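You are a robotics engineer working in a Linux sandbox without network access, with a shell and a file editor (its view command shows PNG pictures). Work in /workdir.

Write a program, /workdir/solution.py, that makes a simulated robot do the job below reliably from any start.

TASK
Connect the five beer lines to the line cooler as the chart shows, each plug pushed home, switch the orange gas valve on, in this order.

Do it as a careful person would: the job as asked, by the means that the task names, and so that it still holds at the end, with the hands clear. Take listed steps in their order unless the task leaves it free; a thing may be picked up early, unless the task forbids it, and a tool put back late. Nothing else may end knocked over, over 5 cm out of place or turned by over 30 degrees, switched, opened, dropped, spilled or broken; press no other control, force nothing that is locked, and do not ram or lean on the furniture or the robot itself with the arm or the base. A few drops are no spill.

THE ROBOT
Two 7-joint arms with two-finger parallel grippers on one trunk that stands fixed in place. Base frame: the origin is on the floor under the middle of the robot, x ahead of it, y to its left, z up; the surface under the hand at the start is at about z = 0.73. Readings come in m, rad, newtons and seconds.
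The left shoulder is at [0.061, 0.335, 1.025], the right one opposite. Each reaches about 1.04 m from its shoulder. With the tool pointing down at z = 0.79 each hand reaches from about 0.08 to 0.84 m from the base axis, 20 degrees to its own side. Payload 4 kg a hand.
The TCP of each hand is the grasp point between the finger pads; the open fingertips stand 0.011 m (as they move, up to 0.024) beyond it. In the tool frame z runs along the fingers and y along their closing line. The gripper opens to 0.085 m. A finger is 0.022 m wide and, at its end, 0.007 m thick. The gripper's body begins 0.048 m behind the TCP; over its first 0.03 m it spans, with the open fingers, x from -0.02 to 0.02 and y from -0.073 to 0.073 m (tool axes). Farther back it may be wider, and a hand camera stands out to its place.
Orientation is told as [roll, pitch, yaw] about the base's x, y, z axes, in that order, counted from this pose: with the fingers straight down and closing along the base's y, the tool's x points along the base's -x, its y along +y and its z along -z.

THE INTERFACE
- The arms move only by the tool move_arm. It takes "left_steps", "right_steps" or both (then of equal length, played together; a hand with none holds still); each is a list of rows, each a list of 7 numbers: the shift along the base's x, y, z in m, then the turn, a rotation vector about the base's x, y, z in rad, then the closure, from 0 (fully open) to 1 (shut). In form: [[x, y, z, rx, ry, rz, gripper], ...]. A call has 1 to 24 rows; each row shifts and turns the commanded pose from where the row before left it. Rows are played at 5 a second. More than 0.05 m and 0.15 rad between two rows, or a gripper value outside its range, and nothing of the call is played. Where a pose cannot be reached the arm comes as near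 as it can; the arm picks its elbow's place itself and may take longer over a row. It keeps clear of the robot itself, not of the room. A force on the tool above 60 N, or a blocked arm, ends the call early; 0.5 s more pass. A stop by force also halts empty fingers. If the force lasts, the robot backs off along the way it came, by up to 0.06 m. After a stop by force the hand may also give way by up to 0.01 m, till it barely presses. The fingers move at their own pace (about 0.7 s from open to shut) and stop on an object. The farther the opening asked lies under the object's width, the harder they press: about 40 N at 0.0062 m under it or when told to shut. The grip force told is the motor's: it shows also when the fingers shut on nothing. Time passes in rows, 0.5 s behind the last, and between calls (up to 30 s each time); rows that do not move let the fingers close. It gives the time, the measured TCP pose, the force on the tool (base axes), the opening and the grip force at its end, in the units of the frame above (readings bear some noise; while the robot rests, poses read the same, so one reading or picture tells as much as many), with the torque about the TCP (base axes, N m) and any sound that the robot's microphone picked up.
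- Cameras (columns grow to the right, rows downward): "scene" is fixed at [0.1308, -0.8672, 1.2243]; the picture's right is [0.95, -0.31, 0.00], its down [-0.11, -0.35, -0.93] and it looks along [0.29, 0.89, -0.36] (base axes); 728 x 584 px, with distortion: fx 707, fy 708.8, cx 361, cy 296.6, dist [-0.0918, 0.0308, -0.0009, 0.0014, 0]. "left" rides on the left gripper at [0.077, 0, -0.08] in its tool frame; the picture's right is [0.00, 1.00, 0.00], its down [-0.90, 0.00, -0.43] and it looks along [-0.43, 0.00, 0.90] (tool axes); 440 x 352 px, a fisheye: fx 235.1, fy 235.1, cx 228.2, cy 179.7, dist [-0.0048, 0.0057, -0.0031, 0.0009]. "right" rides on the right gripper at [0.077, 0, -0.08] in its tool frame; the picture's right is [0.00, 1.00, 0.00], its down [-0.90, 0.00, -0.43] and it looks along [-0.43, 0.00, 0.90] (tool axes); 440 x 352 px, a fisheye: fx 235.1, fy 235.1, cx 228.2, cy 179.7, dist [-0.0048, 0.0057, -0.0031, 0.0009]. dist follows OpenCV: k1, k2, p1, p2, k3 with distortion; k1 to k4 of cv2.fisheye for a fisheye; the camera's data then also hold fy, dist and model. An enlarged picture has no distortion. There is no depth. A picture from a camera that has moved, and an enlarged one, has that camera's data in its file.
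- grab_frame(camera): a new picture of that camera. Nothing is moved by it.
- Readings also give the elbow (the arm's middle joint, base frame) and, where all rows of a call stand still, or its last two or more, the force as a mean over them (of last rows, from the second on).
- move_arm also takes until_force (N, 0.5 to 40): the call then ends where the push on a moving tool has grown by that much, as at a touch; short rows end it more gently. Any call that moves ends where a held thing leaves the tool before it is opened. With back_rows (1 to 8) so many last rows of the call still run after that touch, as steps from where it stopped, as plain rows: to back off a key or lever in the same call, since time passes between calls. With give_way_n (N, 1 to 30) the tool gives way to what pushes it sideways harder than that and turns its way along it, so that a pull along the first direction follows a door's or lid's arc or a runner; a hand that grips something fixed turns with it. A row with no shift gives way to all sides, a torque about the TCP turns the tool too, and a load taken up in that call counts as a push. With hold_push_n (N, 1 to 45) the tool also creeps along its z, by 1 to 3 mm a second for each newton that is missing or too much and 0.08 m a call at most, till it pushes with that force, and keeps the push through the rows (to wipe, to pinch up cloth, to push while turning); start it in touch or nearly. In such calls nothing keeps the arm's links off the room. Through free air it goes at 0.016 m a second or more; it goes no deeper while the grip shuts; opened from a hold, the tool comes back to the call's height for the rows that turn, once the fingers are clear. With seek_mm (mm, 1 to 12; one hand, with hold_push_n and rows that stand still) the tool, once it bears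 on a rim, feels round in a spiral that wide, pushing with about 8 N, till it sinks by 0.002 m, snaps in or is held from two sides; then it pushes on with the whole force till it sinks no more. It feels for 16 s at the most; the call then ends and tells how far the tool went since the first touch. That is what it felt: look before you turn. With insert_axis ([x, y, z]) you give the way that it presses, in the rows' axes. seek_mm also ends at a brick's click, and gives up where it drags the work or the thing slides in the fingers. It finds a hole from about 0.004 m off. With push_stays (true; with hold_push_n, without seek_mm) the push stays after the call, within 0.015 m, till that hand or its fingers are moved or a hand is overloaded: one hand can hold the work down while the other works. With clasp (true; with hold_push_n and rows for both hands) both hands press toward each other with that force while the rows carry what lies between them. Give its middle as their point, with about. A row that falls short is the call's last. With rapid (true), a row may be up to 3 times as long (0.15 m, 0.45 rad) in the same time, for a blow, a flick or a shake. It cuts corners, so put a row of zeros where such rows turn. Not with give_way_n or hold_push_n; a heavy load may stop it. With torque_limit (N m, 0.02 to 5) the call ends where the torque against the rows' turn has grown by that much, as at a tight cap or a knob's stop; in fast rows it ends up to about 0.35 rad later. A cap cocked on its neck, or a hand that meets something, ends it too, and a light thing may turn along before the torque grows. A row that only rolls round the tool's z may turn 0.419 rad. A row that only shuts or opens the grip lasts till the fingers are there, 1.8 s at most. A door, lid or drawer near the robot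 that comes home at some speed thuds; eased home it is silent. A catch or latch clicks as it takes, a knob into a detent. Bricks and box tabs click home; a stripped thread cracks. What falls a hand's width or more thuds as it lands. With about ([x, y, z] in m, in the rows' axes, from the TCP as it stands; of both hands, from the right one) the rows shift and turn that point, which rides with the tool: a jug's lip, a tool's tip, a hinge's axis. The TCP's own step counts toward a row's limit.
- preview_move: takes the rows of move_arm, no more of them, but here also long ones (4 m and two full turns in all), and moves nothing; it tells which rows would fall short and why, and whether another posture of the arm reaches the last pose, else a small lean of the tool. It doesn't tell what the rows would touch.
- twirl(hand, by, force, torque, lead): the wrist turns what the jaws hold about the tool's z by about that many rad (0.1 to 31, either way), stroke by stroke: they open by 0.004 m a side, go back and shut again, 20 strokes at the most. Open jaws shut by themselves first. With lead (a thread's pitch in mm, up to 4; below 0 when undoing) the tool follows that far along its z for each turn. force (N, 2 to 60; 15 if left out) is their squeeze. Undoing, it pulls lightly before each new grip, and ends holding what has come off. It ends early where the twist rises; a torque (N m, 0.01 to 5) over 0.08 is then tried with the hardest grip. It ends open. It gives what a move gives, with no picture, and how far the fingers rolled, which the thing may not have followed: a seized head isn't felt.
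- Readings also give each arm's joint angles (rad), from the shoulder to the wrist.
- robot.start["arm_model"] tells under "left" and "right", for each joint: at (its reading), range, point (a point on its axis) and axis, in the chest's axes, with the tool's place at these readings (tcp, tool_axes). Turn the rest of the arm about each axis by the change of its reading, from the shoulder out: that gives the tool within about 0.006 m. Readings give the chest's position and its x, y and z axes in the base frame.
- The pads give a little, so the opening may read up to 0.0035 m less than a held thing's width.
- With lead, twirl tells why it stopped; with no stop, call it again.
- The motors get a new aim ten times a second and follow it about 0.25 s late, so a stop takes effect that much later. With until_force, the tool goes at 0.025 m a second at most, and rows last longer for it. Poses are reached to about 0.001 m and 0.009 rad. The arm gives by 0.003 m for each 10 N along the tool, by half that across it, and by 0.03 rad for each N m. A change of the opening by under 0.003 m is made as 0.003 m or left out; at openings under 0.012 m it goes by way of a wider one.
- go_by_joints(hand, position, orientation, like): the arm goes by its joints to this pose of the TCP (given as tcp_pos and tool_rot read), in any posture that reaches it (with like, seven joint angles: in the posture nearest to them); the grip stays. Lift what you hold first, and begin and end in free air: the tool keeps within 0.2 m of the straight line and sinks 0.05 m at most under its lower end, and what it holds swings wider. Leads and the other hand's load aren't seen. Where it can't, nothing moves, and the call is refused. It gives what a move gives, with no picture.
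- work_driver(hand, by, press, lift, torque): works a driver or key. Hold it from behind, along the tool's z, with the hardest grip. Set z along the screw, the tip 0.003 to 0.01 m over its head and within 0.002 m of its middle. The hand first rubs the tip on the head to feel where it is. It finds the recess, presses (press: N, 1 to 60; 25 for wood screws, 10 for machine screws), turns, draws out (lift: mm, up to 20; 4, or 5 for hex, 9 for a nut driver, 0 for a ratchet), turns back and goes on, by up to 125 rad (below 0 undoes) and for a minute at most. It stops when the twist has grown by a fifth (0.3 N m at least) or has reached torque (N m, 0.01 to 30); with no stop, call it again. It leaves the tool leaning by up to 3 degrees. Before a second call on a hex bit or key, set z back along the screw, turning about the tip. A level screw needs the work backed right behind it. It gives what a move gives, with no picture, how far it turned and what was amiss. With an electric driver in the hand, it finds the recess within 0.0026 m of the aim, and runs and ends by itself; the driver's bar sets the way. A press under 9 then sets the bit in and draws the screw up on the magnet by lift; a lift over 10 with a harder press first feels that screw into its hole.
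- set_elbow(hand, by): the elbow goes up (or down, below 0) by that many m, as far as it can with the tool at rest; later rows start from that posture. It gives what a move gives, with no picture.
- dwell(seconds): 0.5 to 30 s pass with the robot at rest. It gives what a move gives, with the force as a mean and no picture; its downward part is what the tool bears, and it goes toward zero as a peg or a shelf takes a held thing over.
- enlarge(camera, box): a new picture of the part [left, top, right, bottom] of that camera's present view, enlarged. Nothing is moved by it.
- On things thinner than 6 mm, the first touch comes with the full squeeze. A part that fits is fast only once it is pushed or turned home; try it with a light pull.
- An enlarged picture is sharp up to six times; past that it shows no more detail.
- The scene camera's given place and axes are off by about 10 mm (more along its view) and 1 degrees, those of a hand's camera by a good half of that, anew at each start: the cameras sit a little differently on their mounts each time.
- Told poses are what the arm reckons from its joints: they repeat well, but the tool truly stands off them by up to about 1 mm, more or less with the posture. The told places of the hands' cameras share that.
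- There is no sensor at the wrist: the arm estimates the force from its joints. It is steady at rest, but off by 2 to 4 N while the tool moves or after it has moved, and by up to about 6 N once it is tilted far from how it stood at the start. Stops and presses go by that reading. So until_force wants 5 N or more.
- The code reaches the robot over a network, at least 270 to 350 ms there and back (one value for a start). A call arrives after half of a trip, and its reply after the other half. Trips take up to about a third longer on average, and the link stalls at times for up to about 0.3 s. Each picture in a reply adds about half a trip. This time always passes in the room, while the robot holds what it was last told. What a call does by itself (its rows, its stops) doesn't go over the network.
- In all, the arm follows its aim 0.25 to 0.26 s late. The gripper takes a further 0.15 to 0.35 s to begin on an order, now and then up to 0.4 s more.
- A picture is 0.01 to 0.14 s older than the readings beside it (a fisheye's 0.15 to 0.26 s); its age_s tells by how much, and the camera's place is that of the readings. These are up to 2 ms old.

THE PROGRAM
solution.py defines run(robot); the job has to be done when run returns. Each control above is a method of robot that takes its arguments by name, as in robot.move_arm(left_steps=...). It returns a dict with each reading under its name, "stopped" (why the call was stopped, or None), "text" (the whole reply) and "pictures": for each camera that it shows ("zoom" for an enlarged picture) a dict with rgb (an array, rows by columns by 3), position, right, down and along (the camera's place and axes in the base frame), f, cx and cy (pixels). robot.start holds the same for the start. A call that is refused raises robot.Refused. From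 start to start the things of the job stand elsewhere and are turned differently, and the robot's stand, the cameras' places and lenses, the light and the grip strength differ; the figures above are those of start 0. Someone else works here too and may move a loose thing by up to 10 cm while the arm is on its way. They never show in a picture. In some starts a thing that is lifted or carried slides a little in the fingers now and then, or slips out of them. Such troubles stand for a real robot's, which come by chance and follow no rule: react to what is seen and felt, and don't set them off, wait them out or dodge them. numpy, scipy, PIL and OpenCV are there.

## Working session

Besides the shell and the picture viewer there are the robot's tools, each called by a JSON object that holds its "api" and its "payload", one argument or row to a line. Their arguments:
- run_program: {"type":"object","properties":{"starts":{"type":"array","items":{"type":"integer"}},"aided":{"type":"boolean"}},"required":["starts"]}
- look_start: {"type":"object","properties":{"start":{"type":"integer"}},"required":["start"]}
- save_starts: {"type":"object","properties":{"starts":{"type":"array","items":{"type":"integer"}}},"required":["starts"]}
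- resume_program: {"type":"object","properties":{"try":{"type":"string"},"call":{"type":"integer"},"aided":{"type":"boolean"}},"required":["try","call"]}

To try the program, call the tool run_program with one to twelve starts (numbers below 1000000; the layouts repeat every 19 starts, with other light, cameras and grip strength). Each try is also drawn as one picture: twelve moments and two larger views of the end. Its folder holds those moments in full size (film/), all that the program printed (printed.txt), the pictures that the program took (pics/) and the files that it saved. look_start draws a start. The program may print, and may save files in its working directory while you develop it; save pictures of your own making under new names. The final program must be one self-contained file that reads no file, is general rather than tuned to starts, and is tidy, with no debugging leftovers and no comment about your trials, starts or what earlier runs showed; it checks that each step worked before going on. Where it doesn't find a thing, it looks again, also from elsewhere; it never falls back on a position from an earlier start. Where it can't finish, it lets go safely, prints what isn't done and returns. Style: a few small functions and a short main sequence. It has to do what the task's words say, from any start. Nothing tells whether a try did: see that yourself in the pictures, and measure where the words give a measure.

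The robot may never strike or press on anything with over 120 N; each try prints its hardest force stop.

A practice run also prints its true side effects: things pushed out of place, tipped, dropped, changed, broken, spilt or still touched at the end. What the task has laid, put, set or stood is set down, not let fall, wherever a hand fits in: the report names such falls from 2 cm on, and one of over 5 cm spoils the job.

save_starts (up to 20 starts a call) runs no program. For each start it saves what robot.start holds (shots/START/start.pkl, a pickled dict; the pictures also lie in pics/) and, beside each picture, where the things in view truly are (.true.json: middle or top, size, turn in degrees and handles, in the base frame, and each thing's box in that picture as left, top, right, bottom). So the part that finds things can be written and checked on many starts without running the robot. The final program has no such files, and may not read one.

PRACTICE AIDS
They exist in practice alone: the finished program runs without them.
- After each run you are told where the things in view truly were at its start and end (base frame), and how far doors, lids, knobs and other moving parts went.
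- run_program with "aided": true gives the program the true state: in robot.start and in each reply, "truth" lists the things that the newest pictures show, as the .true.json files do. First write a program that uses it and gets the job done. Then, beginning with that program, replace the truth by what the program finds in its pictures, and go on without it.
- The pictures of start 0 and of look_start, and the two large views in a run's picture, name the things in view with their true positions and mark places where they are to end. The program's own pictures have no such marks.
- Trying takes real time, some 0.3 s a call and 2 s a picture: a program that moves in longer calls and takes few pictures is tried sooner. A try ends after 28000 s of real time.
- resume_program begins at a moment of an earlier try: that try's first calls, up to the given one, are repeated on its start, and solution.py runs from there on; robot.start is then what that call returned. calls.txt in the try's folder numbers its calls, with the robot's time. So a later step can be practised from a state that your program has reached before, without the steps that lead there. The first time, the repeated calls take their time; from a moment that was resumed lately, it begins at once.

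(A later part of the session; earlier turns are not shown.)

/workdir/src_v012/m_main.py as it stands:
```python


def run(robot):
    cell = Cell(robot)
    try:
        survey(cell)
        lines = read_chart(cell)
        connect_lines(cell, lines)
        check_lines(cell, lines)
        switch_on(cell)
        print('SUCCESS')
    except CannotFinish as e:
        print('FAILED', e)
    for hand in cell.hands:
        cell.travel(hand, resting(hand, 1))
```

```bash
cd /workdir; sed -n 1,330p src/d_moves.py
```

```text
# ---------------------------------------------------------------- holding a plug

Grasp = namedtuple("Grasp", "cost pose")


class Landing(namedtuple("Landing", "cost shift side gap retreat", defaults=(0, 0, 0, WIDE_GAP, 0))):
    """A way to a grasp: down at the side, across just over the plug, down beside it, and along it by the shift.

    The retreat then draws the plug out from under the lines that lie across it.
    """

    def poses(self, grasp):
        down = shifted(grasp, self.shift)
        return shifted(hover(down, 0.0175), self.side), hover(down, 0.0175), down


def hover(pose, height=0.075):
    return shifted(pose, -height * pose.axes[:, 2])


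def in_hand(pose, held):
    """Where a plug that is given in tool axes is when the hand has that pose."""
    return Plug(pose.at + pose.axes @ held.at, pose.axes @ held.axis)


def as_held(pose, plug):
    """The plug in tool axes, once the fingers have closed on it in that pose."""
    return Plug((plug.at - pose.at) @ pose.axes * (1, 0, 1), unit(plug.axis @ pose.axes * (1, 0, 1)))


def tipped(held, by):
    """The held plug, turned about its tip so that it calls for that much more lean of the hand."""
    axis = unit(held.axis + (0, 0, by))
    return Plug(held.at + PLUG_TIP * (held.axis - axis), axis)


def holding(held, plug, roll):
    """The hand's pose that brings the held plug to the place of that level one."""
    axes = attitude(yaw_of(plug.axis), roll, np.arcsin(held.axis[2]), flipped=held.axis[0] > 0)
    return Pose(plug.at - axes @ held.at, axes)


def home_pose(cell, socket, held):
    """The pose, rolled as little as the arm allows, that has the held plug home in the socket; or None."""
    inward = socket.row.inward
    for roll in sorted(np.linspace(-0.6, 0.6, 13), key=abs):
        home = holding(held, socket.plug(), roll)
        if cell.left.reaches(shifted(home, -(STAGE + 0.004) * inward), shifted(home, 0.03 * inward)):
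            if cell.room([home], 2 * PLUG_RADIUS) > 0.001:
                return home
    return None


def grasp_pose(cell, plug, flipped, roll, lean):
    """The pose that takes the plug as deep as the counter allows; None if the pads would not get round it."""
    axes = attitude(yaw_of(plug.axis), roll, lean + np.arcsin(plug.axis[2]), flipped)
    middle = plug.at + (GRIP_AT + 0.02 * max(lean - 0.35, 0)) * plug.axis
    corner = np.abs(axes[2, :2]) @ (0.011, NARROW_GAP / 2 + 0.007)
    bite = min(0.005, (middle[2] - cell.counter - 0.0005 - corner) / -axes[2, 2])
    return Pose(middle - (FINGERTIP - bite) * axes[:, 2], axes) if bite + 0.0055 * abs(axes[2, 0]) > -0.0005 else None


def feasible(cell, pose):
    way = [pose, hover(pose, 0.035), hover(pose)]
    return cell.left.turns_to(pose) and cell.left.reaches(*way) and cell.room(way, WIDE_GAP) > 0.003


def plan_grasp(cell, socket, plug):
    """The best way to take the plug such that it can go into the socket, even if it tips a little; or None."""
    options = [(abs(roll) + abs(lean - 0.35) + 0.3 * flipped, flipped, roll, lean) for flipped, roll, lean
               in itertools.product((False, True), (0, 0.09, -0.09), (0.28, 0.35, 0.39, 0.46, 0.57, 0.68))]
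    for cost, *stance in sorted(options):
        pose = grasp_pose(cell, plug, *stance)
        if pose and feasible(cell, pose):
            if all(home_pose(cell, socket, tipped(as_held(pose, plug), by)) for by in (0, -0.04)):
                return Grasp(cost, pose)
    return None


def plan_hold(cell, place):
    """The best way to take hold of a plug or a line just to pull it, or None."""
    options = [(abs(skew) + abs(roll) + 0.5 * abs(lean), skew, flipped, roll, lean) for skew, flipped, roll, lean
               in itertools.product((0, 0.25, -0.25, 0.5, -0.5), (False, True), np.linspace(-0.45, 0.45, 11), (0, 0.2, -0.2))]
    for cost, skew, *stance in sorted(options):
        pose = grasp_pose(cell, Plug(place.at, heading(yaw_of(place.axis) + skew)), *stance)
        if pose and feasible(cell, pose):
            return Grasp(cost, pose)
    return None


def obstruction(cell, views, colour, plug, pose, neighbours):
    """Places round the plug (along it, aside), and how surely something lies there or hangs over them.

    Over is meant the way that the fingers come.
    """
    along, aside = (part.ravel() for part in np.meshgrid(np.arange(-0.06, 0.05, 0.002), np.arange(-0.054, 0.055, 0.002)))
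    floor = plug.at + np.c_[along, aside] @ level_axes(yaw_of(plug.axis)).T[:2]
    heights = np.arange(0.002, 0.056, 0.003)
    points = floor + (cell.counter + heights - plug.at[2])[:, None, None] * pose.axes[:, 2] / pose.axes[2, 2]
    taken = np.max([crowding(views, name, points) * ((name != colour) | (np.abs(aside) > 0.011)) for name in COLOURS], 0)
    boxes = [Box(other.at + 0.005 * other.axis, level_axes(yaw_of(other.axis)), np.array([0.026, 0.006, 0.02]))
             for other in neighbours if np.linalg.norm((other.at - plug.at)[:2]) > 0.012]
    lying = np.maximum(taken[heights < 0.016].max(0), clearance(floor, boxes) < 0)
    return along, aside, lying, taken[heights > 0.018].max(0)


def landings(cell, views, colour, plug, pose, neighbours):
    """Ways to bring the fingers down beside the plug, best first."""
    along, aside, lying, hanging = obstruction(cell, views, colour, plug, pose, neighbours)
    ahead, left, _ = level_axes(yaw_of(plug.axis)).T
    gaps = (WIDE_GAP, NARROW_GAP) if abs(pose.axes[2, 1]) < 0.05 else (NARROW_GAP,)
    crossings = along[(np.maximum(lying, hanging) > 0.5) & (np.abs(aside) < 0.0135)]
    found = []
    for shift, side in itertools.product((0, -0.012, -0.024, -0.036, 0.012, 0.024, 0.036), (0, 0.03, -0.03)):
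        retreat = np.max(PLUG_TIP + 0.012 - crossings[crossings > shift], initial=0)
        way = Landing(0, shift * ahead, side * left, WIDE_GAP, -min(retreat, 0.06) * ahead)
        if (shift or side) and not all(feasible(cell, other) for other in way.poses(pose)):
            continue
        beside = np.abs(along - GRIP_AT - shift) < 0.0125
        for gap in gaps:
            cost = (2 * lying[beside & (np.abs(np.abs(aside) - gap / 2 - 0.0035) < 0.004)].mean()
                    + 3 * hanging[beside & (np.abs(aside - side) < gap / 2 + 0.008)].mean()
                    + 3 * abs(shift) + 4 * abs(side) + 0.03 * np.sign(shift) ** 2 + 0.02 * (shift > 0)
                    + 0.02 * (gap == NARROW_GAP))
            found.append(way._replace(cost=cost, gap=gap))
    return sorted(found, key=lambda way: way.cost)


def seize(cell, pose, landing):
    """Goes that way to the pose and closes. True if it got there and the fingers closed on something."""
    hand, (entry, over, down) = cell.left, landing.poses(pose)
    hand.opening = landing.gap
    cell.travel(hand, hover(entry, 0.04))
    if not hand.move(entry, over, down, guard=7, step=0.004) and np.linalg.norm(hand.pose.at - down.at) > 0.005:
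        return False
    if np.any(landing.shift):
        hand.move(at_height(pose, max(pose.at[2], hand.pose.at[2]) + 0.0005), guard=10)
    if np.linalg.norm(hand.pose.at - pose.at) > 0.0055:
        return False
    hand.grip(0)
    return hand.gap > 0.001


def holds_plug(hand):
    return 0.012 < hand.gap < 0.0172


def measure_held(pose, view, colour, held):
    """The held plug as the view shows it, or as it was if that is unclear; None if it is gone or has slid too far."""
    plug = in_hand(pose, held)
    axes = np.column_stack([plug.axis, pose.axes[:, 1], np.cross(plug.axis, pose.axes[:, 1])])
    fits = [fit_plug([view], colour, Plug(plug.at + slip * plug.axis, plug.axis), axes,
                     (0.003, 0.001, 0.0014, 0, 0.05, 0), 0.005) for slip in (0, 0.008, -0.008)]
    seen, misfit = min(fits, key=lambda fit: fit[1] + 2 * np.linalg.norm(fit[0].at - plug.at))
    print('SLID', np.round(1000 * (seen.at - plug.at) @ axes, 1), _err(seen, colour), 'misfit', [round(float(f[1]), 3) for f in fits])  # DEV
    if misfit > 0.3 or (misfit < 0.2 and (np.abs((seen.at - plug.at) @ axes) > (0.004, 0.003, 0.003)).any()):
        return None
    return Plug((seen.at - pose.at) @ pose.axes, seen.axis @ pose.axes) if misfit < 0.15 else held


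def let_go(cell):
    """Opens as wide as there is room for and draws the fingers back."""
    hand = cell.left
    hand.grip(0.04 if cell.room([hand.pose], 0.04) > 0.002 else WIDE_GAP)
    hand.move(hover(hand.aim, 0.05), settle=True)


# ---------------------------------------------------------------- moving a plug to a better place

def on_counter(cell, back, side):
    """The place that far in front of the cooler's ports and to their left."""
    return cell.cooler.middle - back * cell.cooler.inward + side * cell.cooler.left - SOCKET_HEIGHT * UP


def before_sockets(cell, point):
    """How far the point is in front of the sockets."""
    return (cell.cooler.middle - point) @ cell.cooler.inward


def look_down(cell, place, turn=0):
    """Brings the left hand's camera high over the place; turn picks one of several ways to stand."""
    unwind(cell)
    poses = [cell.left.eased(overhead(place, attitude(cell.cooler.yaw + yaw, lean=-0.15), height))
             for height in (0.3, 0.38) for yaw in np.roll((1.3, 2.4, 0.3), turn)]
    cell.travel(cell.left, next((pose for pose in poses if cell.room([pose]) > 0.015), ready(cell.left)))


def failures(cell, place, within=0.025):
    """How often the hand has come away empty from there."""
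    return sum(np.linalg.norm((miss - place.at)[:2]) < within for miss in cell.misses)


def anchors(cell, socket):
    """The other socket of the line, if that is connected."""
    return [other for other in cell.filled if other.colour == socket.colour]


def dragged(plug, hold, way):
    """Where the plug goes when it, or its line, is held at that point and shifted that way."""
    tether, lead = (plug.at - hold) * (1, 1, 0), (plug.at - hold - way) * (1, 1, 0)
    if np.linalg.norm(tether) < 0.05:
        return Plug(plug.at + way, plug.axis)
    return Plug(plug.at - max(np.linalg.norm(lead) - np.linalg.norm(tether), 0) * unit(lead), unit(lead))


def choose_pull(cell, socket, view, plug, line, pose):
    """The shift of a hand in that pose that brings the plug to a clear place where it can be taken; or None."""
    colours, others, options = view.others(None), view.others(socket.colour), []
    hold = at_height(shifted(pose, FINGERTIP * pose.axes[:, 2]), plug.at[2]).at
    for reach, bearing in itertools.product((0.06, 0.09, 0.13, 0.18), np.linspace(-np.pi, np.pi, 16, endpoint=False)):
        way = reach * heading(yaw_of(plug.axis) + bearing)
        end = dragged(plug, hold, way)
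        patch = grid(end.at, *level_axes(yaw_of(end.axis)).T[:2], 0.06, 0.05, 0.002)
        foreign = np.min([np.linalg.norm((patch - place.at)[..., :2], axis=-1) for place in [plug, *line]], 0) > 0.01
        lane = grid(hold + way / 2, *level_axes(yaw_of(way)).T[:2], reach + 0.02, 0.03, 0.002)
        clutter = ((view.warp(colours, patch) * foreign).mean() + 0.5 * view.warp(others, lane).mean()
                   + 0.2 * (1 - view.warp(np.ones_like(colours), patch).mean()))
        stretch = sum(np.linalg.norm(hold + way - anchor.hole) + np.linalg.norm(hold - plug.at) - 0.38
                      for anchor in anchors(cell, socket))
        back = before_sockets(cell, end.at)
        if 0.04 < back < 0.22 and np.linalg.norm(end.at - plug.at) > 0.045:
            options.append((0.4 * reach + 0.02 * np.cos(bearing) + 0.4 * clutter + max(0.1 - back, 0) + max(stretch, 0)
                            + 0.03 * failures(cell, end), way))
    best, most = None, 0
    for _, way in sorted(options, key=lambda option: option[0]):
        if feasible(cell, shifted(pose, way)) and cell.room(between(pose, shifted(pose, way), 0.02)) > 0.001:
            takeable = sum(bool(plan_grasp(cell, socket, dragged(plug, hold, k * way))) for k in (0.6, 1))
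            if takeable == 2:
                return way
            if takeable + 1 > most:
                best, most = way, takeable + 1
    return best


def pull(cell, colour, plug, way):
    """Shifts what the hand holds, the plug or its line, that way and just clear of the counter."""
    hand, start = cell.left, cell.left.pose
    print('PULL', plug.at, np.round(angles_of(start.axes), 2), way)  # DEV
    hand.move(shifted(start, 0.004 * UP), shifted(start, way + 0.004 * UP), guard=10)
    cell.last_seen[colour] = dragged(plug, start.at, hand.pose.at - start.at).at


def lay_down(cell, socket, held):
    """Sets the plug that the hand holds, however poorly, down in a clear place, and lets go."""
    hand, colour = cell.left, socket.colour
    if hand.gap > 0.001:
        out = max(0.09 - before_sockets(cell, in_hand(hand.aim, held).at), 0) * (hand.aim.at[2] > cell.counter + 0.045)
        hand.move(shifted(hand.aim, -out * cell.cooler.inward), guard=12)
        view, seen = hand.look(), in_hand(hand.pose, held)
        plug = Plug(np.r_[seen.at[:2], cell.counter + PLUG_RADIUS], heading(yaw_of(seen.axis)))
        way = choose_pull(cell, socket, view, plug, trace_line(cell, view, colour, seen), hand.pose)
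        if way is not None:
            pull(cell, colour, plug, way)
        hand.move(at_height(hand.aim, cell.counter + 0.028), guard=7)
    cell.last_seen[colour] = hand.pose.at - FINGERTIP * UP
    let_go(cell)


def holds_along(cell, view, colour, places, neighbours):
    """Those of the places, on a plug and then along its line, that can be held, with their poses; best first."""
    options = []
    for number, place in enumerate(places):
        to_edge = COUNTER_DEPTH - before_sockets(cell, place.at)
        if to_edge > -0.005 and (hold := plan_hold(cell, place)):
            across = hold.pose.axes[:, 0]
            place = Plug(place.at, heading(yaw_of(across * np.sign(across @ place.axis))))
            landing = landings(cell, [view], colour, place, hold.pose, neighbours if number else [])[0]
            cost = hold.cost + landing.cost + 0.04 * number + 0.4 * failures(cell, place, 0.012)
            options.append((cost + 20 * max(0.015 - to_edge, 0), place, hold.pose))
    return [option[1:] for option in sorted(options, key=lambda option: option[0])]


def take_hold(cell, view, colour, place, pose, neighbours):
    """Hovers over a place on a plug or a line, looks again and closes on it. True if the fingers hold something."""
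    cell.travel(cell.left, hover(pose))
    views = [view, cell.left.look(place.at, 0.15)]
    centred = centre_on_line(views[1], colour, place)
    pose = shifted(pose, centred.at - place.at)
    print('HOLD', place.at, np.round(1000 * (centred.at - place.at)))  # DEV
    cell.misses.append(place.at)
    return feasible(cell, pose) and seize(cell, pose, landings(cell, views, colour, centred, pose, neighbours)[0])


def pull_clear(cell, socket, view, plug, line, neighbours):
    """Pulls a plug that can't be taken where it lies to a better place, by its body or else by its line."""
    for place, pose in holds_along(cell, view, socket.colour, [plug, *line[1::2]], neighbours):
        if (way := choose_pull(cell, socket, view, plug, line, pose)) is not None:
            if take_hold(cell, view, socket.colour, place, pose, neighbours):
                pull(cell, socket.colour, plug, way)
            return let_go(cell)
    print('NOTE no hold', len(line))  # DEV


def hoist(cell, socket, anchor):
    """Swings the held line up over its connected plug, which draws its hanging end onto the counter, and down aside."""
    hand, start, out = cell.left, cell.left.pose, -anchor.row.inward
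    tether = start.at + FINGERTIP * start.axes[:, 2] - (anchor.hole + (PLUG_FRONT - PLUG_COLLAR) * out)
    side = unit(socket.hole - anchor.hole)
    for way in (unit(tether) + UP, UP, UP + side + 0.3 * out, side + 0.45 * out):
        goal = shifted(start, (np.linalg.norm(tether) - 0.03) * unit(way) - tether)
        if cell.room(between(hand.aim, goal, 0.02)) > 0.005:
            hand.move(goal, guard=10)
    cell.last_seen[socket.colour] = anchor.hole + 0.18 * out


def free_plug(cell, socket, plug, neighbours, turn):
    """Looks for the line of a plug that lies badly, at either of its ends, and pulls the plug clear."""
    look_down(cell, plug.at - 0.05 * plug.axis - 0.05 * cell.cooler.inward, turn)
    view = cell.left.look(plug.at - 0.06 * plug.axis, 0.48)
    ends = [(end, trace_line(cell, view, socket.colour, end)) for end in (plug, Plug(plug.at, -plug.axis))]
    pull_clear(cell, socket, view, *ends[len(ends[0][1]) < 4 < len(ends[1][1])], neighbours)


def fetch_end(cell, socket, turn):
    """Follows a line from its connected plug to where it goes out of sight, and brings that end into the open."""
    for anchor in anchors(cell, socket):
        look_down(cell, anchor.hole - 0.14 * anchor.row.inward - SOCKET_HEIGHT * UP, turn)
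        view = cell.left.look()
        line = [Plug(place.at, -place.axis) for place in trace_line(cell, view, socket.colour, anchor.plug(), 64)[::-1]]
        print('NOTE fetch', len(line), line and line[0].at)  # DEV
        if len(line) > 12 and before_sockets(cell, line[0].at) < COUNTER_DEPTH - 0.025:
            pull_clear(cell, socket, view, Plug(line[0].at + 0.005 * UP, line[0].axis), line[3:-8][:25], [])
        elif len(line) > 12:
            for place, pose in holds_along(cell, view, socket.colour, line[:10], [])[:1]:
                if take_hold(cell, view, socket.colour, place, pose, []):
                    hoist(cell, socket, anchor)
                let_go(cell)
```

```bash
cd /workdir; sed -n 330,640p src/d_moves.py; cat src/e_valve.py src/m_main.py
```

```text
# ---------------------------------------------------------------- taking a plug from the counter

def difficulty(cell, socket, view, plug, neighbours):
    """What it would cost to take that plug."""
    grasp = plan_grasp(cell, socket, plug)
    cost = grasp.cost + landings(cell, [view], socket.colour, plug, grasp.pose, neighbours)[0].cost if grasp else 2
    return cost + 0.2 * failures(cell, plug, 0.012)


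def choose_plug(cell, socket, view, plugs, neighbours):
    """Of a line's two plugs, one that is easy to take and whose way to the socket doesn't cross the other's line.

    Near the counter's edge it is the outer one, since the line's spring then drives the other one inward.
    """
    passed = np.mean([(plug.at - socket.hole) @ socket.row.left for plug in plugs]) > 0
    inner = passed and max(before_sockets(cell, plug.at) for plug in plugs) < COUNTER_DEPTH - 0.07
    return min(plugs, key=lambda plug: difficulty(cell, socket, view, plug, neighbours)
               + (5 if inner else -5) * before_sockets(cell, plug.at))


def find_plug(cell, socket, turn):
    """Looks down on the counter, first where the line was last seen, for a loose plug for the socket.

    Gives it, the view and all loose plugs in that; or None.
    """
    places = [on_counter(cell, back, side) for back, side in
              ((0.13, -0.25), (0.13, -0.05), (0.13, 0.15), (0.13, -0.43), (0.13, 0.3), (0.04, -0.15), (0.04, 0.1))]
    if socket.colour in cell.last_seen:
        places.sort(key=lambda place: np.linalg.norm(place - cell.last_seen[socket.colour]))
        places.insert(0, np.r_[cell.last_seen[socket.colour][:2], cell.counter])
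    for place in places:
        look_down(cell, place, turn)
        for target in (place, None):
            view = cell.left.look(target, 0.36)
            plugs = sight_plugs(cell, view)
            if plugs[socket.colour]:
                neighbours = sum(plugs.values(), [])
                return choose_plug(cell, socket, view, plugs[socket.colour], neighbours), view, neighbours
    return None


def close_in(cell, socket, plug, view):
    """Hovers over the plug and measures it from two views. Gives it, its grasp and those views, or None."""
    hand, colour = cell.left, socket.colour
    for _ in range(3):
        grasp = plan_grasp(cell, socket, plug)
        if not grasp or not cell.travel(hand, hover(grasp.pose)):
            return None
        views = [view, hand.look(plug.at, 0.15)]
        if located := locate_plug(cell, views, colour, plug):
            grasp = plan_grasp(cell, socket, located)
            return grasp and (located, grasp, views)
        seen = spot_plugs(cell, views[1], colour)
        if not seen:
            return None
        plug, view = min(seen, key=lambda other: np.linalg.norm(other.at - plug.at)), views[1]
    return None


def pick_up(cell, socket, plug, pose, landing):
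    """Takes the plug in that pose. Gives it in the tool's axes; a poor hold only moves it to a better place."""
    hand = cell.left
    if not seize(cell, pose, landing):
        return let_go(cell)
    held = as_held(hand.pose, plug)
    if not (holds_plug(hand) and measure_held(hand.pose, hand.look(plug.at, 0.09), socket.colour, held)):
        return lay_down(cell, socket, held)
    drawn = shifted(hand.aim, landing.retreat + 0.003 * UP)
    if np.any(landing.retreat) and feasible(cell, drawn):
        hand.move(shifted(hand.aim, 0.003 * UP), drawn, guard=10)
    return held


def take_plug(cell, socket, attempt):
    """Takes a loose plug for the socket. Gives it in the tool's axes, or None if the hand is empty again."""
    cell.left.opening = WIDE_GAP
    found = find_plug(cell, socket, attempt // 2)
    if not found or (failures(cell, found[0]) > 3 and attempt % 2 and anchors(cell, socket)):
        return fetch_end(cell, socket, attempt)
    plug, overview, neighbours = found
    tries, held = failures(cell, plug), None
    closer = tries % 3 < 2 and close_in(cell, socket, plug, overview)
    ways = landings(cell, closer[2], socket.colour, closer[0], closer[1].pose, neighbours) if closer else []
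    print('WAYS', [(round(float(w.cost), 2), round(float(w.shift @ plug.axis), 3), round(float(np.cross(plug.axis, w.side)[2]), 3), w.gap, round(float(np.linalg.norm(w.retreat)), 3)) for w in ways[:4]])  # DEV
    if ways and (ways[0].cost < 0.35 or tries % 3):
        held = pick_up(cell, socket, closer[0], closer[1].pose, ways[tries // 2 % len(ways)])
    elif ways or tries or not plan_grasp(cell, socket, plug):
        free_plug(cell, socket, plug, neighbours, tries)
    if not held:
        cell.misses.append(plug.at)
    return held


# ---------------------------------------------------------------- connecting a plug

def carry(cell, socket, held, home, height):
    """Brings the held plug, that high and along the front of the units, before the socket. True on arrival.

    If a line catches on the way, it goes back.
    """
    hand, inward, z = cell.left, socket.row.inward, cell.counter + height
    start = in_hand(hand.pose, held).at
    lifted = shifted(hand.aim, (z - start[2]) * UP)
    back = min(0.0, (socket.hole - start) @ inward - LANE) * inward
    turned = holding(held, Plug(np.r_[(start + back)[:2], z], inward), 0)
    before = shifted(home, (PLUG_FRONT - LANE) * inward + (z - socket.hole[2]) * UP)
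    if hand.move(lifted, shifted(lifted, back), turned, before, shifted(home, -STAGE * inward), guard=12, settle=True):
        return True
    if holds_plug(hand) and hand.reply["stopped"]:
        hand.move(shifted(lifted, back), guard=15)
    return False


def see_hole(view, socket):
    """Where the view shows the socket's hole; its surveyed place if it is hidden."""
    spots = dark_spots(view, 2 * HOLE_RADIUS * view.focal[0] / np.linalg.norm(socket.hole - view.origin))
    seen = [point for point in view.on_plane(spots, socket.hole, socket.row.inward)
            if np.linalg.norm(point - socket.hole) < 0.003]
    return seen[0] if seen else socket.hole


def take_aim(cell, socket, held):
    """The pose that has the plug home, by a picture of the hole and of the plug in the hand; or None."""
    view = cell.left.look(socket.plug(STAGE - 0.008).at, 0.09)
    held = measure_held(cell.left.pose, view, socket.colour, held)
    for by in (0, 0.03, -0.03, 0.06) if held else ():
        if home := home_pose(cell, socket, tipped(held, by)):
            print('HOLE', np.round(1000 * (see_hole(view, socket) - socket.hole), 1), by)  # DEV
            return shifted(home, see_hole(view, socket) - socket.hole)
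    return None


def enter(hand, home, inward):
    """Puts the plug's tip into the hole, feeling for it if need be. True if it is in."""
    hand.move(shifted(home, -0.019 * inward), guard=7)
    if holds_plug(hand):
        hand.move(shifted(home, -0.009 * inward), guard=7, step=0.002)
    if holds_plug(hand) and (home.at - hand.pose.at) @ inward > 0.012:
        print('RIM', np.round(1000 * (hand.pose.at - home.at), 1))  # DEV
        hand.play([hand.aim] * 2, hold_push_n=9, seek_mm=5, insert_axis=inward.tolist())
    return holds_plug(hand) and (home.at - hand.pose.at) @ inward < 0.012


def push_home(hand, inward, rest):
    """Pushes harder step by step, giving way sideways, until the plug snaps in; then eases off. True if it did."""
    for _ in range(9):
        force = hand.force - rest
        if "snap" in hand.reply["text"] or not holds_plug(hand) or force @ inward < -42:
            break
        if not hand.play([shifted(hand.aim, 0.004 * inward + 0.0005 * (force - (force @ inward) * inward))]):
            break
    snapped = "snap" in hand.reply["text"]
    if snapped:
        hand.play([shifted(hand.aim, 0.003 * inward)])
    print('PUSHED', hand.force - rest, force, snapped)  # DEV
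    hand.play([hand.pose] * 2)
    return snapped or "snap" in hand.reply["text"]


def plug_in(cell, socket, held):
    """Carries the held plug to the socket, pushes it in and lets go. True if it snapped home."""
    hand, inward = cell.left, socket.row.inward
    home = home_pose(cell, socket, held)
    arrived = home and any(holds_plug(hand) and carry(cell, socket, held, home, height) for height in CARRY_HEIGHTS)
    if arrived and (home := take_aim(cell, socket, held)):
        rest = hand.force
        if enter(hand, home, inward) or not holds_plug(hand):
            snapped = push_home(hand, inward, rest)
            let_go(cell)
            cell.filled.add(socket)
            if not snapped:
                cell.last_seen[socket.colour] = home.at
            return snapped
    lay_down(cell, socket, held)
    return False


def shortfall(socket, plug):
    """How far the plug is short of home."""
    return (socket.plug().at - plug.at) @ socket.row.inward if plug else np.inf


def seated_plug(views, socket):
    """The plug that the views show in the socket, or None. It takes two to tell one that isn't home."""
    axes, drooping = level_axes(socket.row.yaw), heading(socket.row.yaw, 0.19)
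    plug, misfit = fit_plug(views[-1:], socket.colour, socket.plug(), axes, (0.004, 0.001, 0.0002, 0, 0.01, 0.01), 0.005)
    print('HOME', socket.colour, np.round(1000 * (plug.at - socket.plug().at), 1), [round(float(misfit), 3)])  # DEV
    if misfit < 0.17 and abs(shortfall(socket, plug)) < HOME_WITHIN:
        return plug
    if len(views) < 2:
        return None
    guesses = socket.plug(0.003), Plug(socket.hole - (PLUG_FRONT + 0.011) * drooping, drooping)
    plug, misfit = min((fit_plug(views[-2:], socket.colour, guess, axes, (0.004, 0.001, 0.0003, 0, turn, turn), 0.005)
                        for guess, turn in zip(guesses, (0.02, 0.06))), key=lambda fit: fit[1])
    print('HOME', socket.colour, np.round(1000 * (plug.at - socket.plug().at), 1), [round(float(misfit), 3), 2])  # DEV
    return plug if misfit < 0.17 and plug.at[2] > socket.hole[2] - 0.012 else None


def sight_socket(cell, socket):
    """The plug in the socket, from as many sides as it takes to see it; or None."""
    views = []
    unwind(cell)
    for yaw, lean in ((0, 0.15), (0.7, 0.15), (-0.6, 0.3), (0, 0.6)):
        pose = cell.left.eased(facing(socket.plug().at, attitude(socket.row.yaw + yaw, lean=lean), 0.21))
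        if cell.room([pose], cell.left.opening) > 0.005 and cell.travel(cell.left, pose):
            views.append(cell.left.look(socket.plug().at, 0.1))
            if plug := seated_plug(views, socket):
                return plug
    return None


def push_again(cell, socket, plug, blocked):
    """Takes hold of a plug that sits in its socket and pushes it on. True if it snapped home.

    One that is barely in is put in anew; a blocked one is laid down, which frees a line that is pinched under it.
    """
    hand, snapped = cell.left, False
    cell.filled.discard(socket)
    home = home_pose(cell, socket, as_held(grasp_pose(cell, plug, False, 0, 0.39), plug))
    if home:
        pose = grasp_pose(cell, plug, False, angles_of(home.axes)[1], 0.39)
        if seize(cell, pose, Landing()) and holds_plug(hand):
            if (blocked or shortfall(socket, plug) > 0.006) and hand.move(shifted(pose, -0.025 * plug.axis), guard=10):
                return (lay_down if blocked else plug_in)(cell, socket, as_held(pose, plug))
            snapped = push_home(hand, socket.row.inward, hand.force)
        let_go(cell)
    cell.filled.add(socket)
    return snapped


def connect(cell, socket):
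    """Tries to get a plug of the socket's colour home in it, whatever it holds at first."""
    cell.misses.clear()
    pushes = 0
    for attempt in range(14):
        plug = sight_socket(cell, socket) if socket in cell.filled else None
        if not plug:
            cell.filled.discard(socket)
            held = take_plug(cell, socket, attempt)
            if held and plug_in(cell, socket, held):
                return
        elif shortfall(socket, plug) < HOME_WITHIN or push_again(cell, socket, plug, blocked=pushes % 3 == 2):
            return
        pushes += bool(plug)


def in_order(cell, sockets):
    """A line's two sockets, the port first unless its plugs lie close before the cooler.

    A line's spring draws the second plug toward the first, which would then trap it under the ports.
    """
    at = cell.last_seen.get(sockets[0].colour, cell.rail.middle)
    close = before_sockets(cell, at) < 0.09 and (at - cell.cooler.holes[4]) @ cell.cooler.left > 0
    return sockets[::-1] if close else sockets


def urgency(cell, colour):
    """Lines go first whose plugs connected lines would cover: before the rail, then right under the ports.

    Among equals it is the one nearest to the counter's edge, which another line could sweep off.
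    """
    at = cell.last_seen.get(colour, on_counter(cell, 0, 1))
    back, side = before_sockets(cell, at), (at - cell.cooler.middle) @ cell.cooler.left
    return side < -0.12, back < 0.09 and -0.12 < side < 0.13, back


def connect_lines(cell, lines):
    for side in (0.15, -0.25):
        look_down(cell, on_counter(cell, 0.14, side))
        sight_plugs(cell, cell.left.look())
    for colour, sockets in lines.items():
        if colour not in cell.last_seen:
            find_plug(cell, sockets[0], 1)
    waiting = list(lines)
    while waiting:
        colour = max(waiting, key=lambda name: urgency(cell, name))
        waiting.remove(colour)
        for socket in in_order(cell, lines[colour]):
            print('=== SOCKET', socket.colour, socket.hole)  # DEV
            connect(cell, socket)


def check_lines(cell, lines):
    """Looks at every socket, and mends what is amiss, until all ten plugs are seen to be home."""
    sockets = sorted(itertools.chain(*lines.values()), key=lambda socket: -socket.hole[1])
    for last_look in (False, False, False, True):
        amiss = [socket for socket in sockets if shortfall(socket, sight_socket(cell, socket)) > HOME_WITHIN]
        if not amiss:
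            return
        if last_look:
            raise CannotFinish("no plug is home in " + ", ".join(map(str, amiss)))
        for socket in amiss:
            print('=== AMISS', socket.colour, socket.hole)  # DEV
            connect(cell, socket)


# ---------------------------------------------------------------- the gas valve

Valve = namedtuple("Valve", "pivot yaw")
HANDLE_STENCIL = ((-32, 32, (0, 3, 6), 1.0), (-32, 32, (14, 18), -0.6), (40, 46, (0, 3, 6), -0.4),
                  (-46, -40, (0, 3, 6), -0.4))


def warmth(view):
    """For each pixel, from 0 to 1, how surely it is orange or brass, also where glare has bleached it."""
    red, green, blue = np.moveaxis(view.rgb, -1, 0)
    warm = np.minimum(red - blue, 5 * (green - blue))
    return np.clip((warm - 0.12 * red - 12) / 20, 0, 1) * (red > 0.85 * green)


def spot_handle(cell, view):
    """The middle and the yaw (either way along it) of the top of the orange handle, or None."""
    def misses(values):
        inside = (HANDLE_LENGTH / 2, HANDLE_WIDTH / 2) - np.abs((places - values[:2]) @ level_axes(values[2])[:2, :2])
        return np.clip(0.5 + inside.min(1) / 0.004, 0, 1) - seen

    plan, points = view.plan(warmth(view), cell.counter + HANDLE_TOP)
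    plan = cv2.morphologyEx(plan, cv2.MORPH_CLOSE, cv2.getStructuringElement(cv2.MORPH_ELLIPSE, (13, 13)))
    for at, yaw, _ in matches(plan, 0, points, HANDLE_STENCIL, 0.75):
        if clearance(at, cell.units) > 0.03:
            near = np.linalg.norm(points - at, axis=-1) < 0.045
            places, seen = points[near][:, :2], cv2.GaussianBlur(plan, (0, 0), 1.0)[near]
            x, y, yaw = optimize.least_squares(misses, [at[0], at[1], yaw], x_scale=(1, 1, 30)).x
            return np.array([x, y, at[2]]), yaw
    return None


def sight_handle(cell, near):
    """The handle as seen from straight above, or else from a little aside, out of the glare; or None."""
    for back, side in ((0, 0), (0, 0.07), (0.07, 0), (0, -0.07)):
        over = near - back * cell.rail.inward + side * cell.rail.left
        cell.travel(cell.right, overhead(over, attitude(cell.rail.yaw - 0.8, lean=-0.15), 0.25))
        if handle := spot_handle(cell, cell.right.look(near, 0.2)):
            return handle
    return None


def find_valve(cell):
    """Looks for the handle beside the rail; its pivot is at the end that has the brass post under it."""
    hand, row = cell.right, cell.rail
    for back, side in ((0.1, -0.22), (0.15, -0.35), (0.15, -0.05), (0.05, -0.3), (0.15, 0.15)):
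        place = row.middle - back * row.inward + side * row.left
        cell.travel(hand, facing(place, attitude(row.yaw, lean=0.15), 0.3))
        view = hand.look(place, 0.4)
        handle = spot_handle(cell, view)
        handle = handle and sight_handle(cell, handle[0])
        if handle:
            ends = [Valve(handle[0] - (HANDLE_LENGTH / 2 - HANDLE_HEEL) * heading(yaw), yaw)
                    for yaw in (handle[1], handle[1] + np.pi)]
            posts = [view.warp(warmth(view), grid(end.pivot - 0.042 * UP, row.left, UP, 0.014, 0.02, 0.001)).mean()
                     for end in ends]
            print('POSTS', posts)  # DEV
            if abs(posts[0] - posts[1]) > 0.1:
                return ends[np.argmax(posts)]
    raise CannotFinish("the gas valve was not found")


def on_handle(cell, yaw):
    """The pose that holds the handle when it points that way."""
    return Pose(cell.valve.pivot + 0.042 * heading(yaw) + (FINGERTIP - 0.013) * UP, attitude(yaw + np.pi))


def swing_handle(cell, aim, goal):
    """Swings the held handle from that yaw to the goal, making up for what the arm gives; then eases off."""
    hand = cell.right
    for _ in range(4):
        lag = (goal - yaw_of(hand.pose.at - cell.valve.pivot) + np.pi) % (2 * np.pi) - np.pi
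        print('LAG', lag, hand.reply['right_ft_torque'])  # DEV
        yaws = np.linspace(aim, aim + lag, int(abs(lag) / 0.08) + 2)[1:]
        if lag < 0.01 or not hand.play([on_handle(cell, yaw) for yaw in yaws]):
            break
        aim += lag
    hand.play([hand.pose] * 2)


def switch_on(cell):
    """Turns the handle a quarter turn to the left, toward ON, until it is seen to stand there."""
    hand, on = cell.right, cell.valve.yaw + np.pi / 2
    unwind(cell)
    cell.travel(cell.left, ready(cell.left))
    for _ in range(5):
        handle = sight_handle(cell, cell.valve.pivot + 0.015 * heading(on - np.pi / 4))
        if not handle:
            raise CannotFinish("the gas valve's handle can't be seen")
        to_go = (on - handle[1] + np.pi / 4) % np.pi - np.pi / 4
        print('LEFT', to_go)  # DEV
        if to_go < 0.06:
            return
        hand.opening = 0.036
        cell.travel(hand, hover(on_handle(cell, on - to_go), 0.04))
        if hand.move(on_handle(cell, on - to_go), guard=7):
            hand.grip(0)
            if abs(hand.gap - HANDLE_WIDTH) < 0.005:
                swing_handle(cell, on - to_go, on + 0.04)
        hand.grip(0.036)
        hand.move(hover(hand.aim, 0.05), settle=True)
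    raise CannotFinish("the gas valve is not on")


# ---------------------------------------------------------------- the job

def stand_clear(cell):
    """Sets down and lets go of what a hand still holds, and takes both hands away."""
    for hand in cell.hands:
        if hand.opening == 0:
            hand.move(at_height(hand.aim, min(hand.aim.at[2], cell.counter + 0.028)), guard=7)
            hand.grip(0.036)
        hand.move(at_height(hand.aim, max(hand.aim.at[2], TRAVEL_Z)))
    unwind(cell)
    for hand in cell.hands:
        hand.move(ready(hand))


def run(robot):
    cell = Cell(robot)
    to_do = ["connect the five beer lines", "switch the gas valve on"]
    try:
        survey(cell)
        lines = read_chart(cell)
        connect_lines(cell, lines)
        check_lines(cell, lines)
        to_do.pop(0)
        switch_on(cell)
        print('SUCCESS')  # DEV
    except (CannotFinish, robot.Refused) as reason:
        print(f"Not done: {' and '.join(to_do)} ({reason}).")
    stand_clear(cell)
```

```bash
cd /workdir; ls runs | tail -15; cat tools/show.py; cat src/dev.py; python3 tools/digest.py $(ls -d runs/026*66*) 66 74 2>&1 | cut -c1-220 | head -70
```

```text
024_start51
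024_start54
025_start43
026_start57
026_start59
026_start60
026_start62
026_start64
026_start66
026_start67
026_start68
026_start71
026_start72
026_start74
026_start75
import sys; sys.path.insert(0,'/workdir/tools')
from off import *
S,C,d=int(sys.argv[1]),int(sys.argv[2]),sys.argv[3]
fs=[glob.glob(f'/workdir/runs/{d}/v{int(n):03d}_*')[0] for n in sys.argv[4:]]
sheet([view(f).rgb[::-1,::-1] for f in fs],C,S,names=[os.path.basename(f)[:-4] for f in fs])


# ---- development tracing
import pickle as _pk, sys as _sys, re as _re
np.set_printoptions(precision=4, suppress=True, linewidth=200)
_N = [0]
_T = {'truth': {}}
_look, _play, _rearrange = Hand.look, Hand.play, Hand.rearrange
def _who():
    f = _sys._getframe(2)
    while f.f_code.co_name in ('move', 'travel', 'grip', 'play', '<lambda>', 'g'): f = f.f_back
    return f.f_code.co_name
_cinit = Cell.__init__
def _cinit2(self, robot): _cinit(self, robot); _T['cell'] = self
Cell.__init__ = _cinit2
def _state():
    c = _T['cell']
    if c.rail is None or c.cooler is None: return None
    return dict(rows=[(r.middle, r.yaw, r.pitch) for r in (c.cooler, c.rail)], fixtures=[tuple(b) for b in c.fixtures], filled=[(s.row is c.rail, s.number, s.colour) for s in c.filled], shoulders=[h.shoulder for h in c.hands], mounts=[h.mount for h in c.hands], valve=c.valve and tuple(c.valve), last_seen=dict(c.last_seen))
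def _look2(self, *a, **k):
    v = _look(self, *a, **k); _N[0] += 1
    name = f'v{_N[0]:03d}_{_who()}'; v.name = name
    _pk.dump(dict(picture=v.picture, tool=v.tool_axes, mount=self.mount, hand=self.name, pose=tuple(self.pose), gap=self.gap, truth=_T.get('last'), cell=_state()), open(name + '.pkl', 'wb'))
    print('  PIC', name, 'call', _T.get('n'))
    return v
def _swivel(self):
    p = self.pose; a = unit(p.at - WRIST * p.axes[:, 2] - self.shoulder); up = unit(UP - a * a[2]); v = np.array(self.reply[self.name + '_elbow']) - self.shoulder
    return round(float(np.arctan2(v @ np.cross(up, a) * np.sign(self.shoulder[1]), v @ up)), 2)
def _say(self, who, n, goal):
    l = self.reply
    extra = '|'.join(x for x in l['text'].split('\n') if not x.startswith(('time', 'left_', 'right_', 'chest', 'left joints', 'right joints', 'stopped', 'stops so far')))
    print(f"   m{_T.get('n')} {l['time']} {who} {self.name[0]} n{n}", self.pose.at, np.round(angles_of(self.pose.axes), 2), 'e', np.round(1000 * (self.pose.at - goal.at), 1), 'F', self.force, self.gap, 'sw', _swivel(self), np.round(l[self.name + '_joint angles'], 1) if who in ('rearrange', 'find_plug', 'carry', 'close_in') else '', (l['stopped'] or '')[:90], extra[:260])
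def _play2(self, poses, **k):
    r = _play(self, poses, **k); _say(self, _who(), len(poses), poses[-1]); return r
def _rearrange2(self, pose):
    _rearrange(self, pose); _say(self, 'rearrange', 0, pose)
Hand.look, Hand.play, Hand.rearrange = _look2, _play2, _rearrange2
class _R:
    def __init__(s, r): s._r = r; _T['n'] = 0
    def __getattr__(s, k):
        v = getattr(s._r, k)
        if k in ('start', 'Refused'): return v
        def call(**kw):
            try: rep = v(**kw)
            except s._r.Refused as e: print('REFUSED', k, e); raise
            _T['n'] += 1
            if rep.get('truth') and rep.get('pictures'): _T['last'] = rep['truth']
            return rep
        return call
def _trace(name, show=lambda r, *a: r):
    f = globals()[name]
    def g(*a, **k):
        r = f(*a, **k); print(' ', name, '->', show(r, *a)); return r
    globals()[name] = g
def _err(plug, colour):
    t = [x for x in _T.get('last') or [] if x['name'] == colour + ' plug']
    if not t: return ''
    x = min(t, key=lambda x: np.linalg.norm(plug.at + .005 * plug.axis - x['centre']))
    return f"err {np.round(1000 * (plug.at + .005 * plug.axis - x['centre']), 1)} tilt {x.get('tilt')}"
def _pl(p): return f"{p.at} yaw {np.degrees(yaw_of(p.axis)):.0f} rise {np.degrees(np.arcsin(p.axis[2])):.1f}"
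_trace('find_plug', lambda r, cell, s, *a: r and _pl(r[0]) + ' ' + _err(r[0], s.colour))
_trace('close_in', lambda r, cell, s, *a: r and _pl(r[0]) + ' ' + _err(r[0], s.colour) + f' grasp {np.round(angles_of(r[1].pose.axes), 2)}')
_trace('seize', lambda r, *a: r)
_trace('measure_held', lambda r, pose, view, colour, held, *a: r and f"{r.at} lean {np.arcsin(r.axis[2]):.3f} d {np.round(1000 * (r.at - held.at), 1)} {np.arcsin(r.axis[2]) - np.arcsin(held.axis[2]):.3f} " + _err(in_hand(pose, r), colour))
_trace('find_valve', lambda r, *a: (r, [(t['pivot'], t['now']) for t in _T.get('last') or [] if 'valve' in t['name']]))
_trace('spot_handle')
_run = run
import builtins as _b
_LOG = []
def print(*a):
    _LOG.append(' '.join(str(x) for x in a))
def run(robot):
    if 'arm_model' in robot.start: _pk.dump(dict(arm_model=robot.start['arm_model'], pictures={h: dict(f=p['f'], cx=p['cx'], cy=p['cy'], shape=p['rgb'].shape) for h, p in robot.start['pictures'].items()}), open('start_info.pkl', 'wb'))
    try: _run(_R(robot))
    finally:
        open('log.txt', 'w').write('\n'.join(_LOG) + '\n')
        _b.print('\n'.join([l[:150] for l in _LOG if l.startswith(('FAILED', 'SUCCESS', 'REFUSED', '=== AMISS', 'Not done'))]))
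        _b.print('takes', sum(l.startswith('  find_plug') for l in _LOG), 'rims', sum(l.startswith('RIM') for l in _LOG), 'heard', [h for l in _LOG for h in _re.findall(r'heard: ([a-z, ]+)', l) if h.strip() != 'snap'])

Traceback (most recent call last):
  File "/workdir/tools/digest.py", line 9, in <module>
    for l in open(f'/workdir/runs/{run}/log.txt'):
             ~~~~^^^^^^^^^^^^^^^^^^^^^^^^^^^^^^^^
FileNotFoundError: [Errno 2] No such file or directory: '/workdir/runs/runs/026_start66/log.txt'
```

```bash
cd /workdir; python3 tools/digest.py 026_start66 66 74 2>&1 | cut -c1-220 | head -70; python3 tools/show.py 480 3 026_start66 68 69 70 71 72 73
```

```text
 v68/c288(3 looks) 0.306,0.173 y-71 ERR[3, -8, -1] t90 ci ERR[3, -8, -1] w(0.14,0.024,0,0.019,0.0) h[2, 0, -2]ERR[3, -11, -1] hERR[9, -1, 0] RIM [-21.7 1.2 -0.2] LAY PULL[-0.09 -0.09 0. ]
LEFT 1.5740330194373842
LAG 1.5867050598274002 [0.14, 0.21, -0.02]
LAG 0.04104411970119859 [-0.08, -0.06, -0.84]
LAG 0.01348294580058429 [-0.06, 0.17, -1.16]
LAG 0.011125171483550744 [-0.02, 0.33, -1.18]
LEFT -0.0015013500477305541
SUCCESS
```

View /workdir/v/a.png

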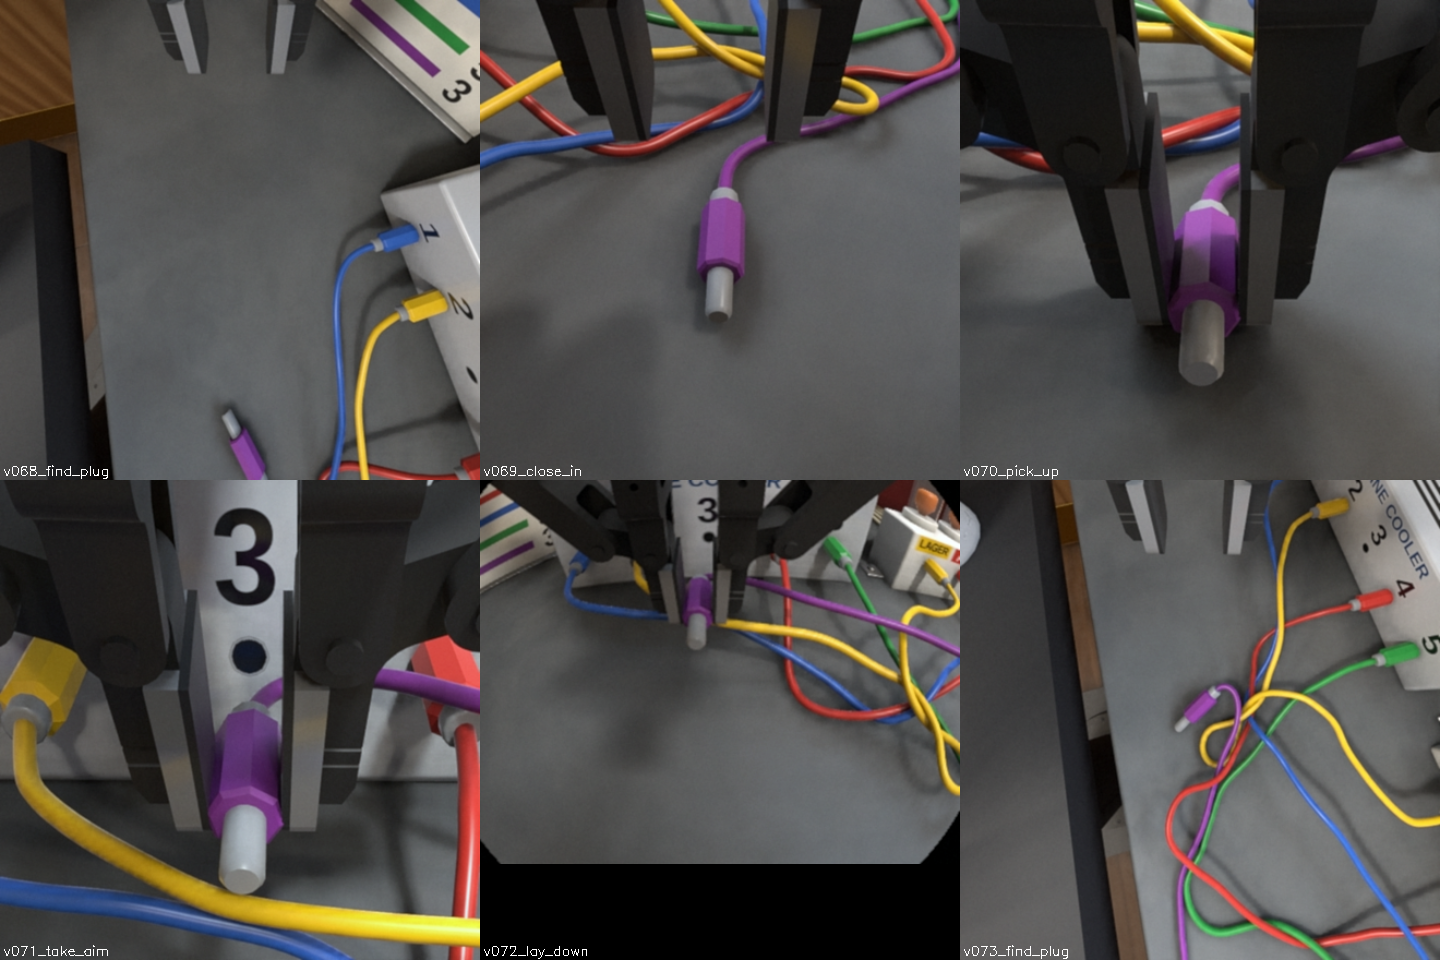

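```bash
cd /workdir; cat tools/off.py; grep -n "v068_\|v069_" -A9 runs/026_start66/log.txt | cut -c1-200 | head -40
```

```text
import pickle, numpy as np, sys, glob, os, cv2
np.set_printoptions(precision=4,suppress=True,linewidth=200)
def load_src(parts='a_base b_cell c_plugs d_moves e_valve'):
    g={}
    for p in parts.split():
        f=f'/workdir/src/{p}.py'
        if os.path.exists(f): exec(compile(open(f).read(),f,'exec'),g)
    return g
G=load_src(); G['_err']=G['_pl']=lambda *a:''; globals().update({k:v for k,v in G.items() if not k.startswith('__')})
def view(path):
    d=pickle.load(open(glob.glob(path+'*')[0] if not path.endswith('.pkl') else path,'rb'))
    v=View(d['picture'],d['tool'],d['mount'],any(k in glob.glob(path+'*')[0] for k in ('pick_up','take_aim'))); v.d=d; v.name=os.path.basename(path); return v
def sheet(ims,cols,S=440,out='/workdir/v/a.png',names=None):
    o=[]
    for i,a in enumerate(ims):
        a=np.clip(a,0,255).astype(np.uint8)
        if a.ndim==2: a=np.dstack([a]*3)
        k=S/max(a.shape[:2]); a=cv2.resize(np.ascontiguousarray(a),None,fx=k,fy=k,interpolation=cv2.INTER_AREA if k<1 else cv2.INTER_LINEAR)
        b=np.zeros((S,S,3),np.uint8); b[:min(S,a.shape[0]),:min(S,a.shape[1])]=a[:S,:S]
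        if names: cv2.putText(b,str(names[i]),(3,S-5),0,0.45,(255,255,255),1)
        o.append(b)
    while len(o)%cols: o.append(np.zeros_like(o[0]))
    cv2.imwrite(out,np.vstack([np.hstack(o[i:i+cols]) for i in range(0,len(o),cols)])[...,::-1])
def cell_from(v):
    s=v.d['cell']; c=Cell.__new__(Cell); c.cooler,c.rail=[Row(*r) for r in s['rows']]; c.fixtures=[Box(*b) for b in s['fixtures']]
    c.filled={Socket(c.rail if r else c.cooler,n,col) for r,n,col in s['filled']}; c.last_seen={}; c.misses=[]
    c.left,c.right=c.hands=[Hand.__new__(Hand) for _ in range(2)]
    for h,sh in zip(c.hands,s['shoulders']): h.shoulder=sh
    return c
460:  PIC v068_find_plug call 288
461-  find_plug -> [0.3058 0.1726 0.7373] yaw -71 rise 0.0 err [ 3.4 -8.1 -0.7] tilt 90
462-   m290 716.8 close_in l n26 [0.3042 0.2034 0.8294] [-1.24 -0.09  0.28] e [0.2 0.2 0.1] F [ 0.1 -0.1  1.6] 0.0244 sw 1.07 [-0.8  1.  -1.5  2.4  1.2  0.8  2.8]  
463:  PIC v069_close_in call 291
464-MISFIT2 0 0 0.088 [0.3057 0.1724 0.7375] yaw -71 rise -1.1 err [ 3.3 -8.4 -0.6] tilt 90
465-MISFIT2 0.005 0.25 0.088 [0.3055 0.1738 0.7391] yaw -72 rise -6.0 err [ 3.  -6.9  0.6] tilt 90
466-MISFIT2 0.012 0.55 0.164 [0.306  0.1783 0.745 ] yaw -78 rise -15.7 err [ 2.9 -2.4  5.6] tilt 90
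467-MISFIT2 0.01 0 0.098 [0.3054 0.1748 0.7408] yaw -71 rise -1.1 err [ 3.1 -5.9  2.7] tilt 90
468-MISFIT2 0.019 0.9 0.259 [0.3071 0.1871 0.7552] yaw -88 rise -30.1 err [ 3.3  6.8 14.7] tilt 90
469-MISFIT2 0.022 0.2 0.178 [0.3062 0.1812 0.7496] yaw -78 rise -12.6 err [ 3.3  0.5 10.5] tilt 90
470-  close_in -> [0.3057 0.1724 0.7375] yaw -71 rise -1.1 err [ 3.3 -8.4 -0.6] tilt 90 grasp [-1.25 -0.09  0.26]
471-WAYS [(0.14, 0.024, 0.0, 0.019, 0.0), (0.17, -0.012, 0.0, 0.019, 0.049), (0.18, 0.036, 0.0, 0.019, 0.0), (0.3, 0.036, -0.03, 0.019, 0.0)]
472-   m292 720.7 seize l n5 [0.3125 0.1737 0.8127] [-1.25 -0.09  0.27] e [ 0.1 -0.1 -0.1] F [ 0.4 -0.2  0.8] 0.0195 sw 1.03   
```

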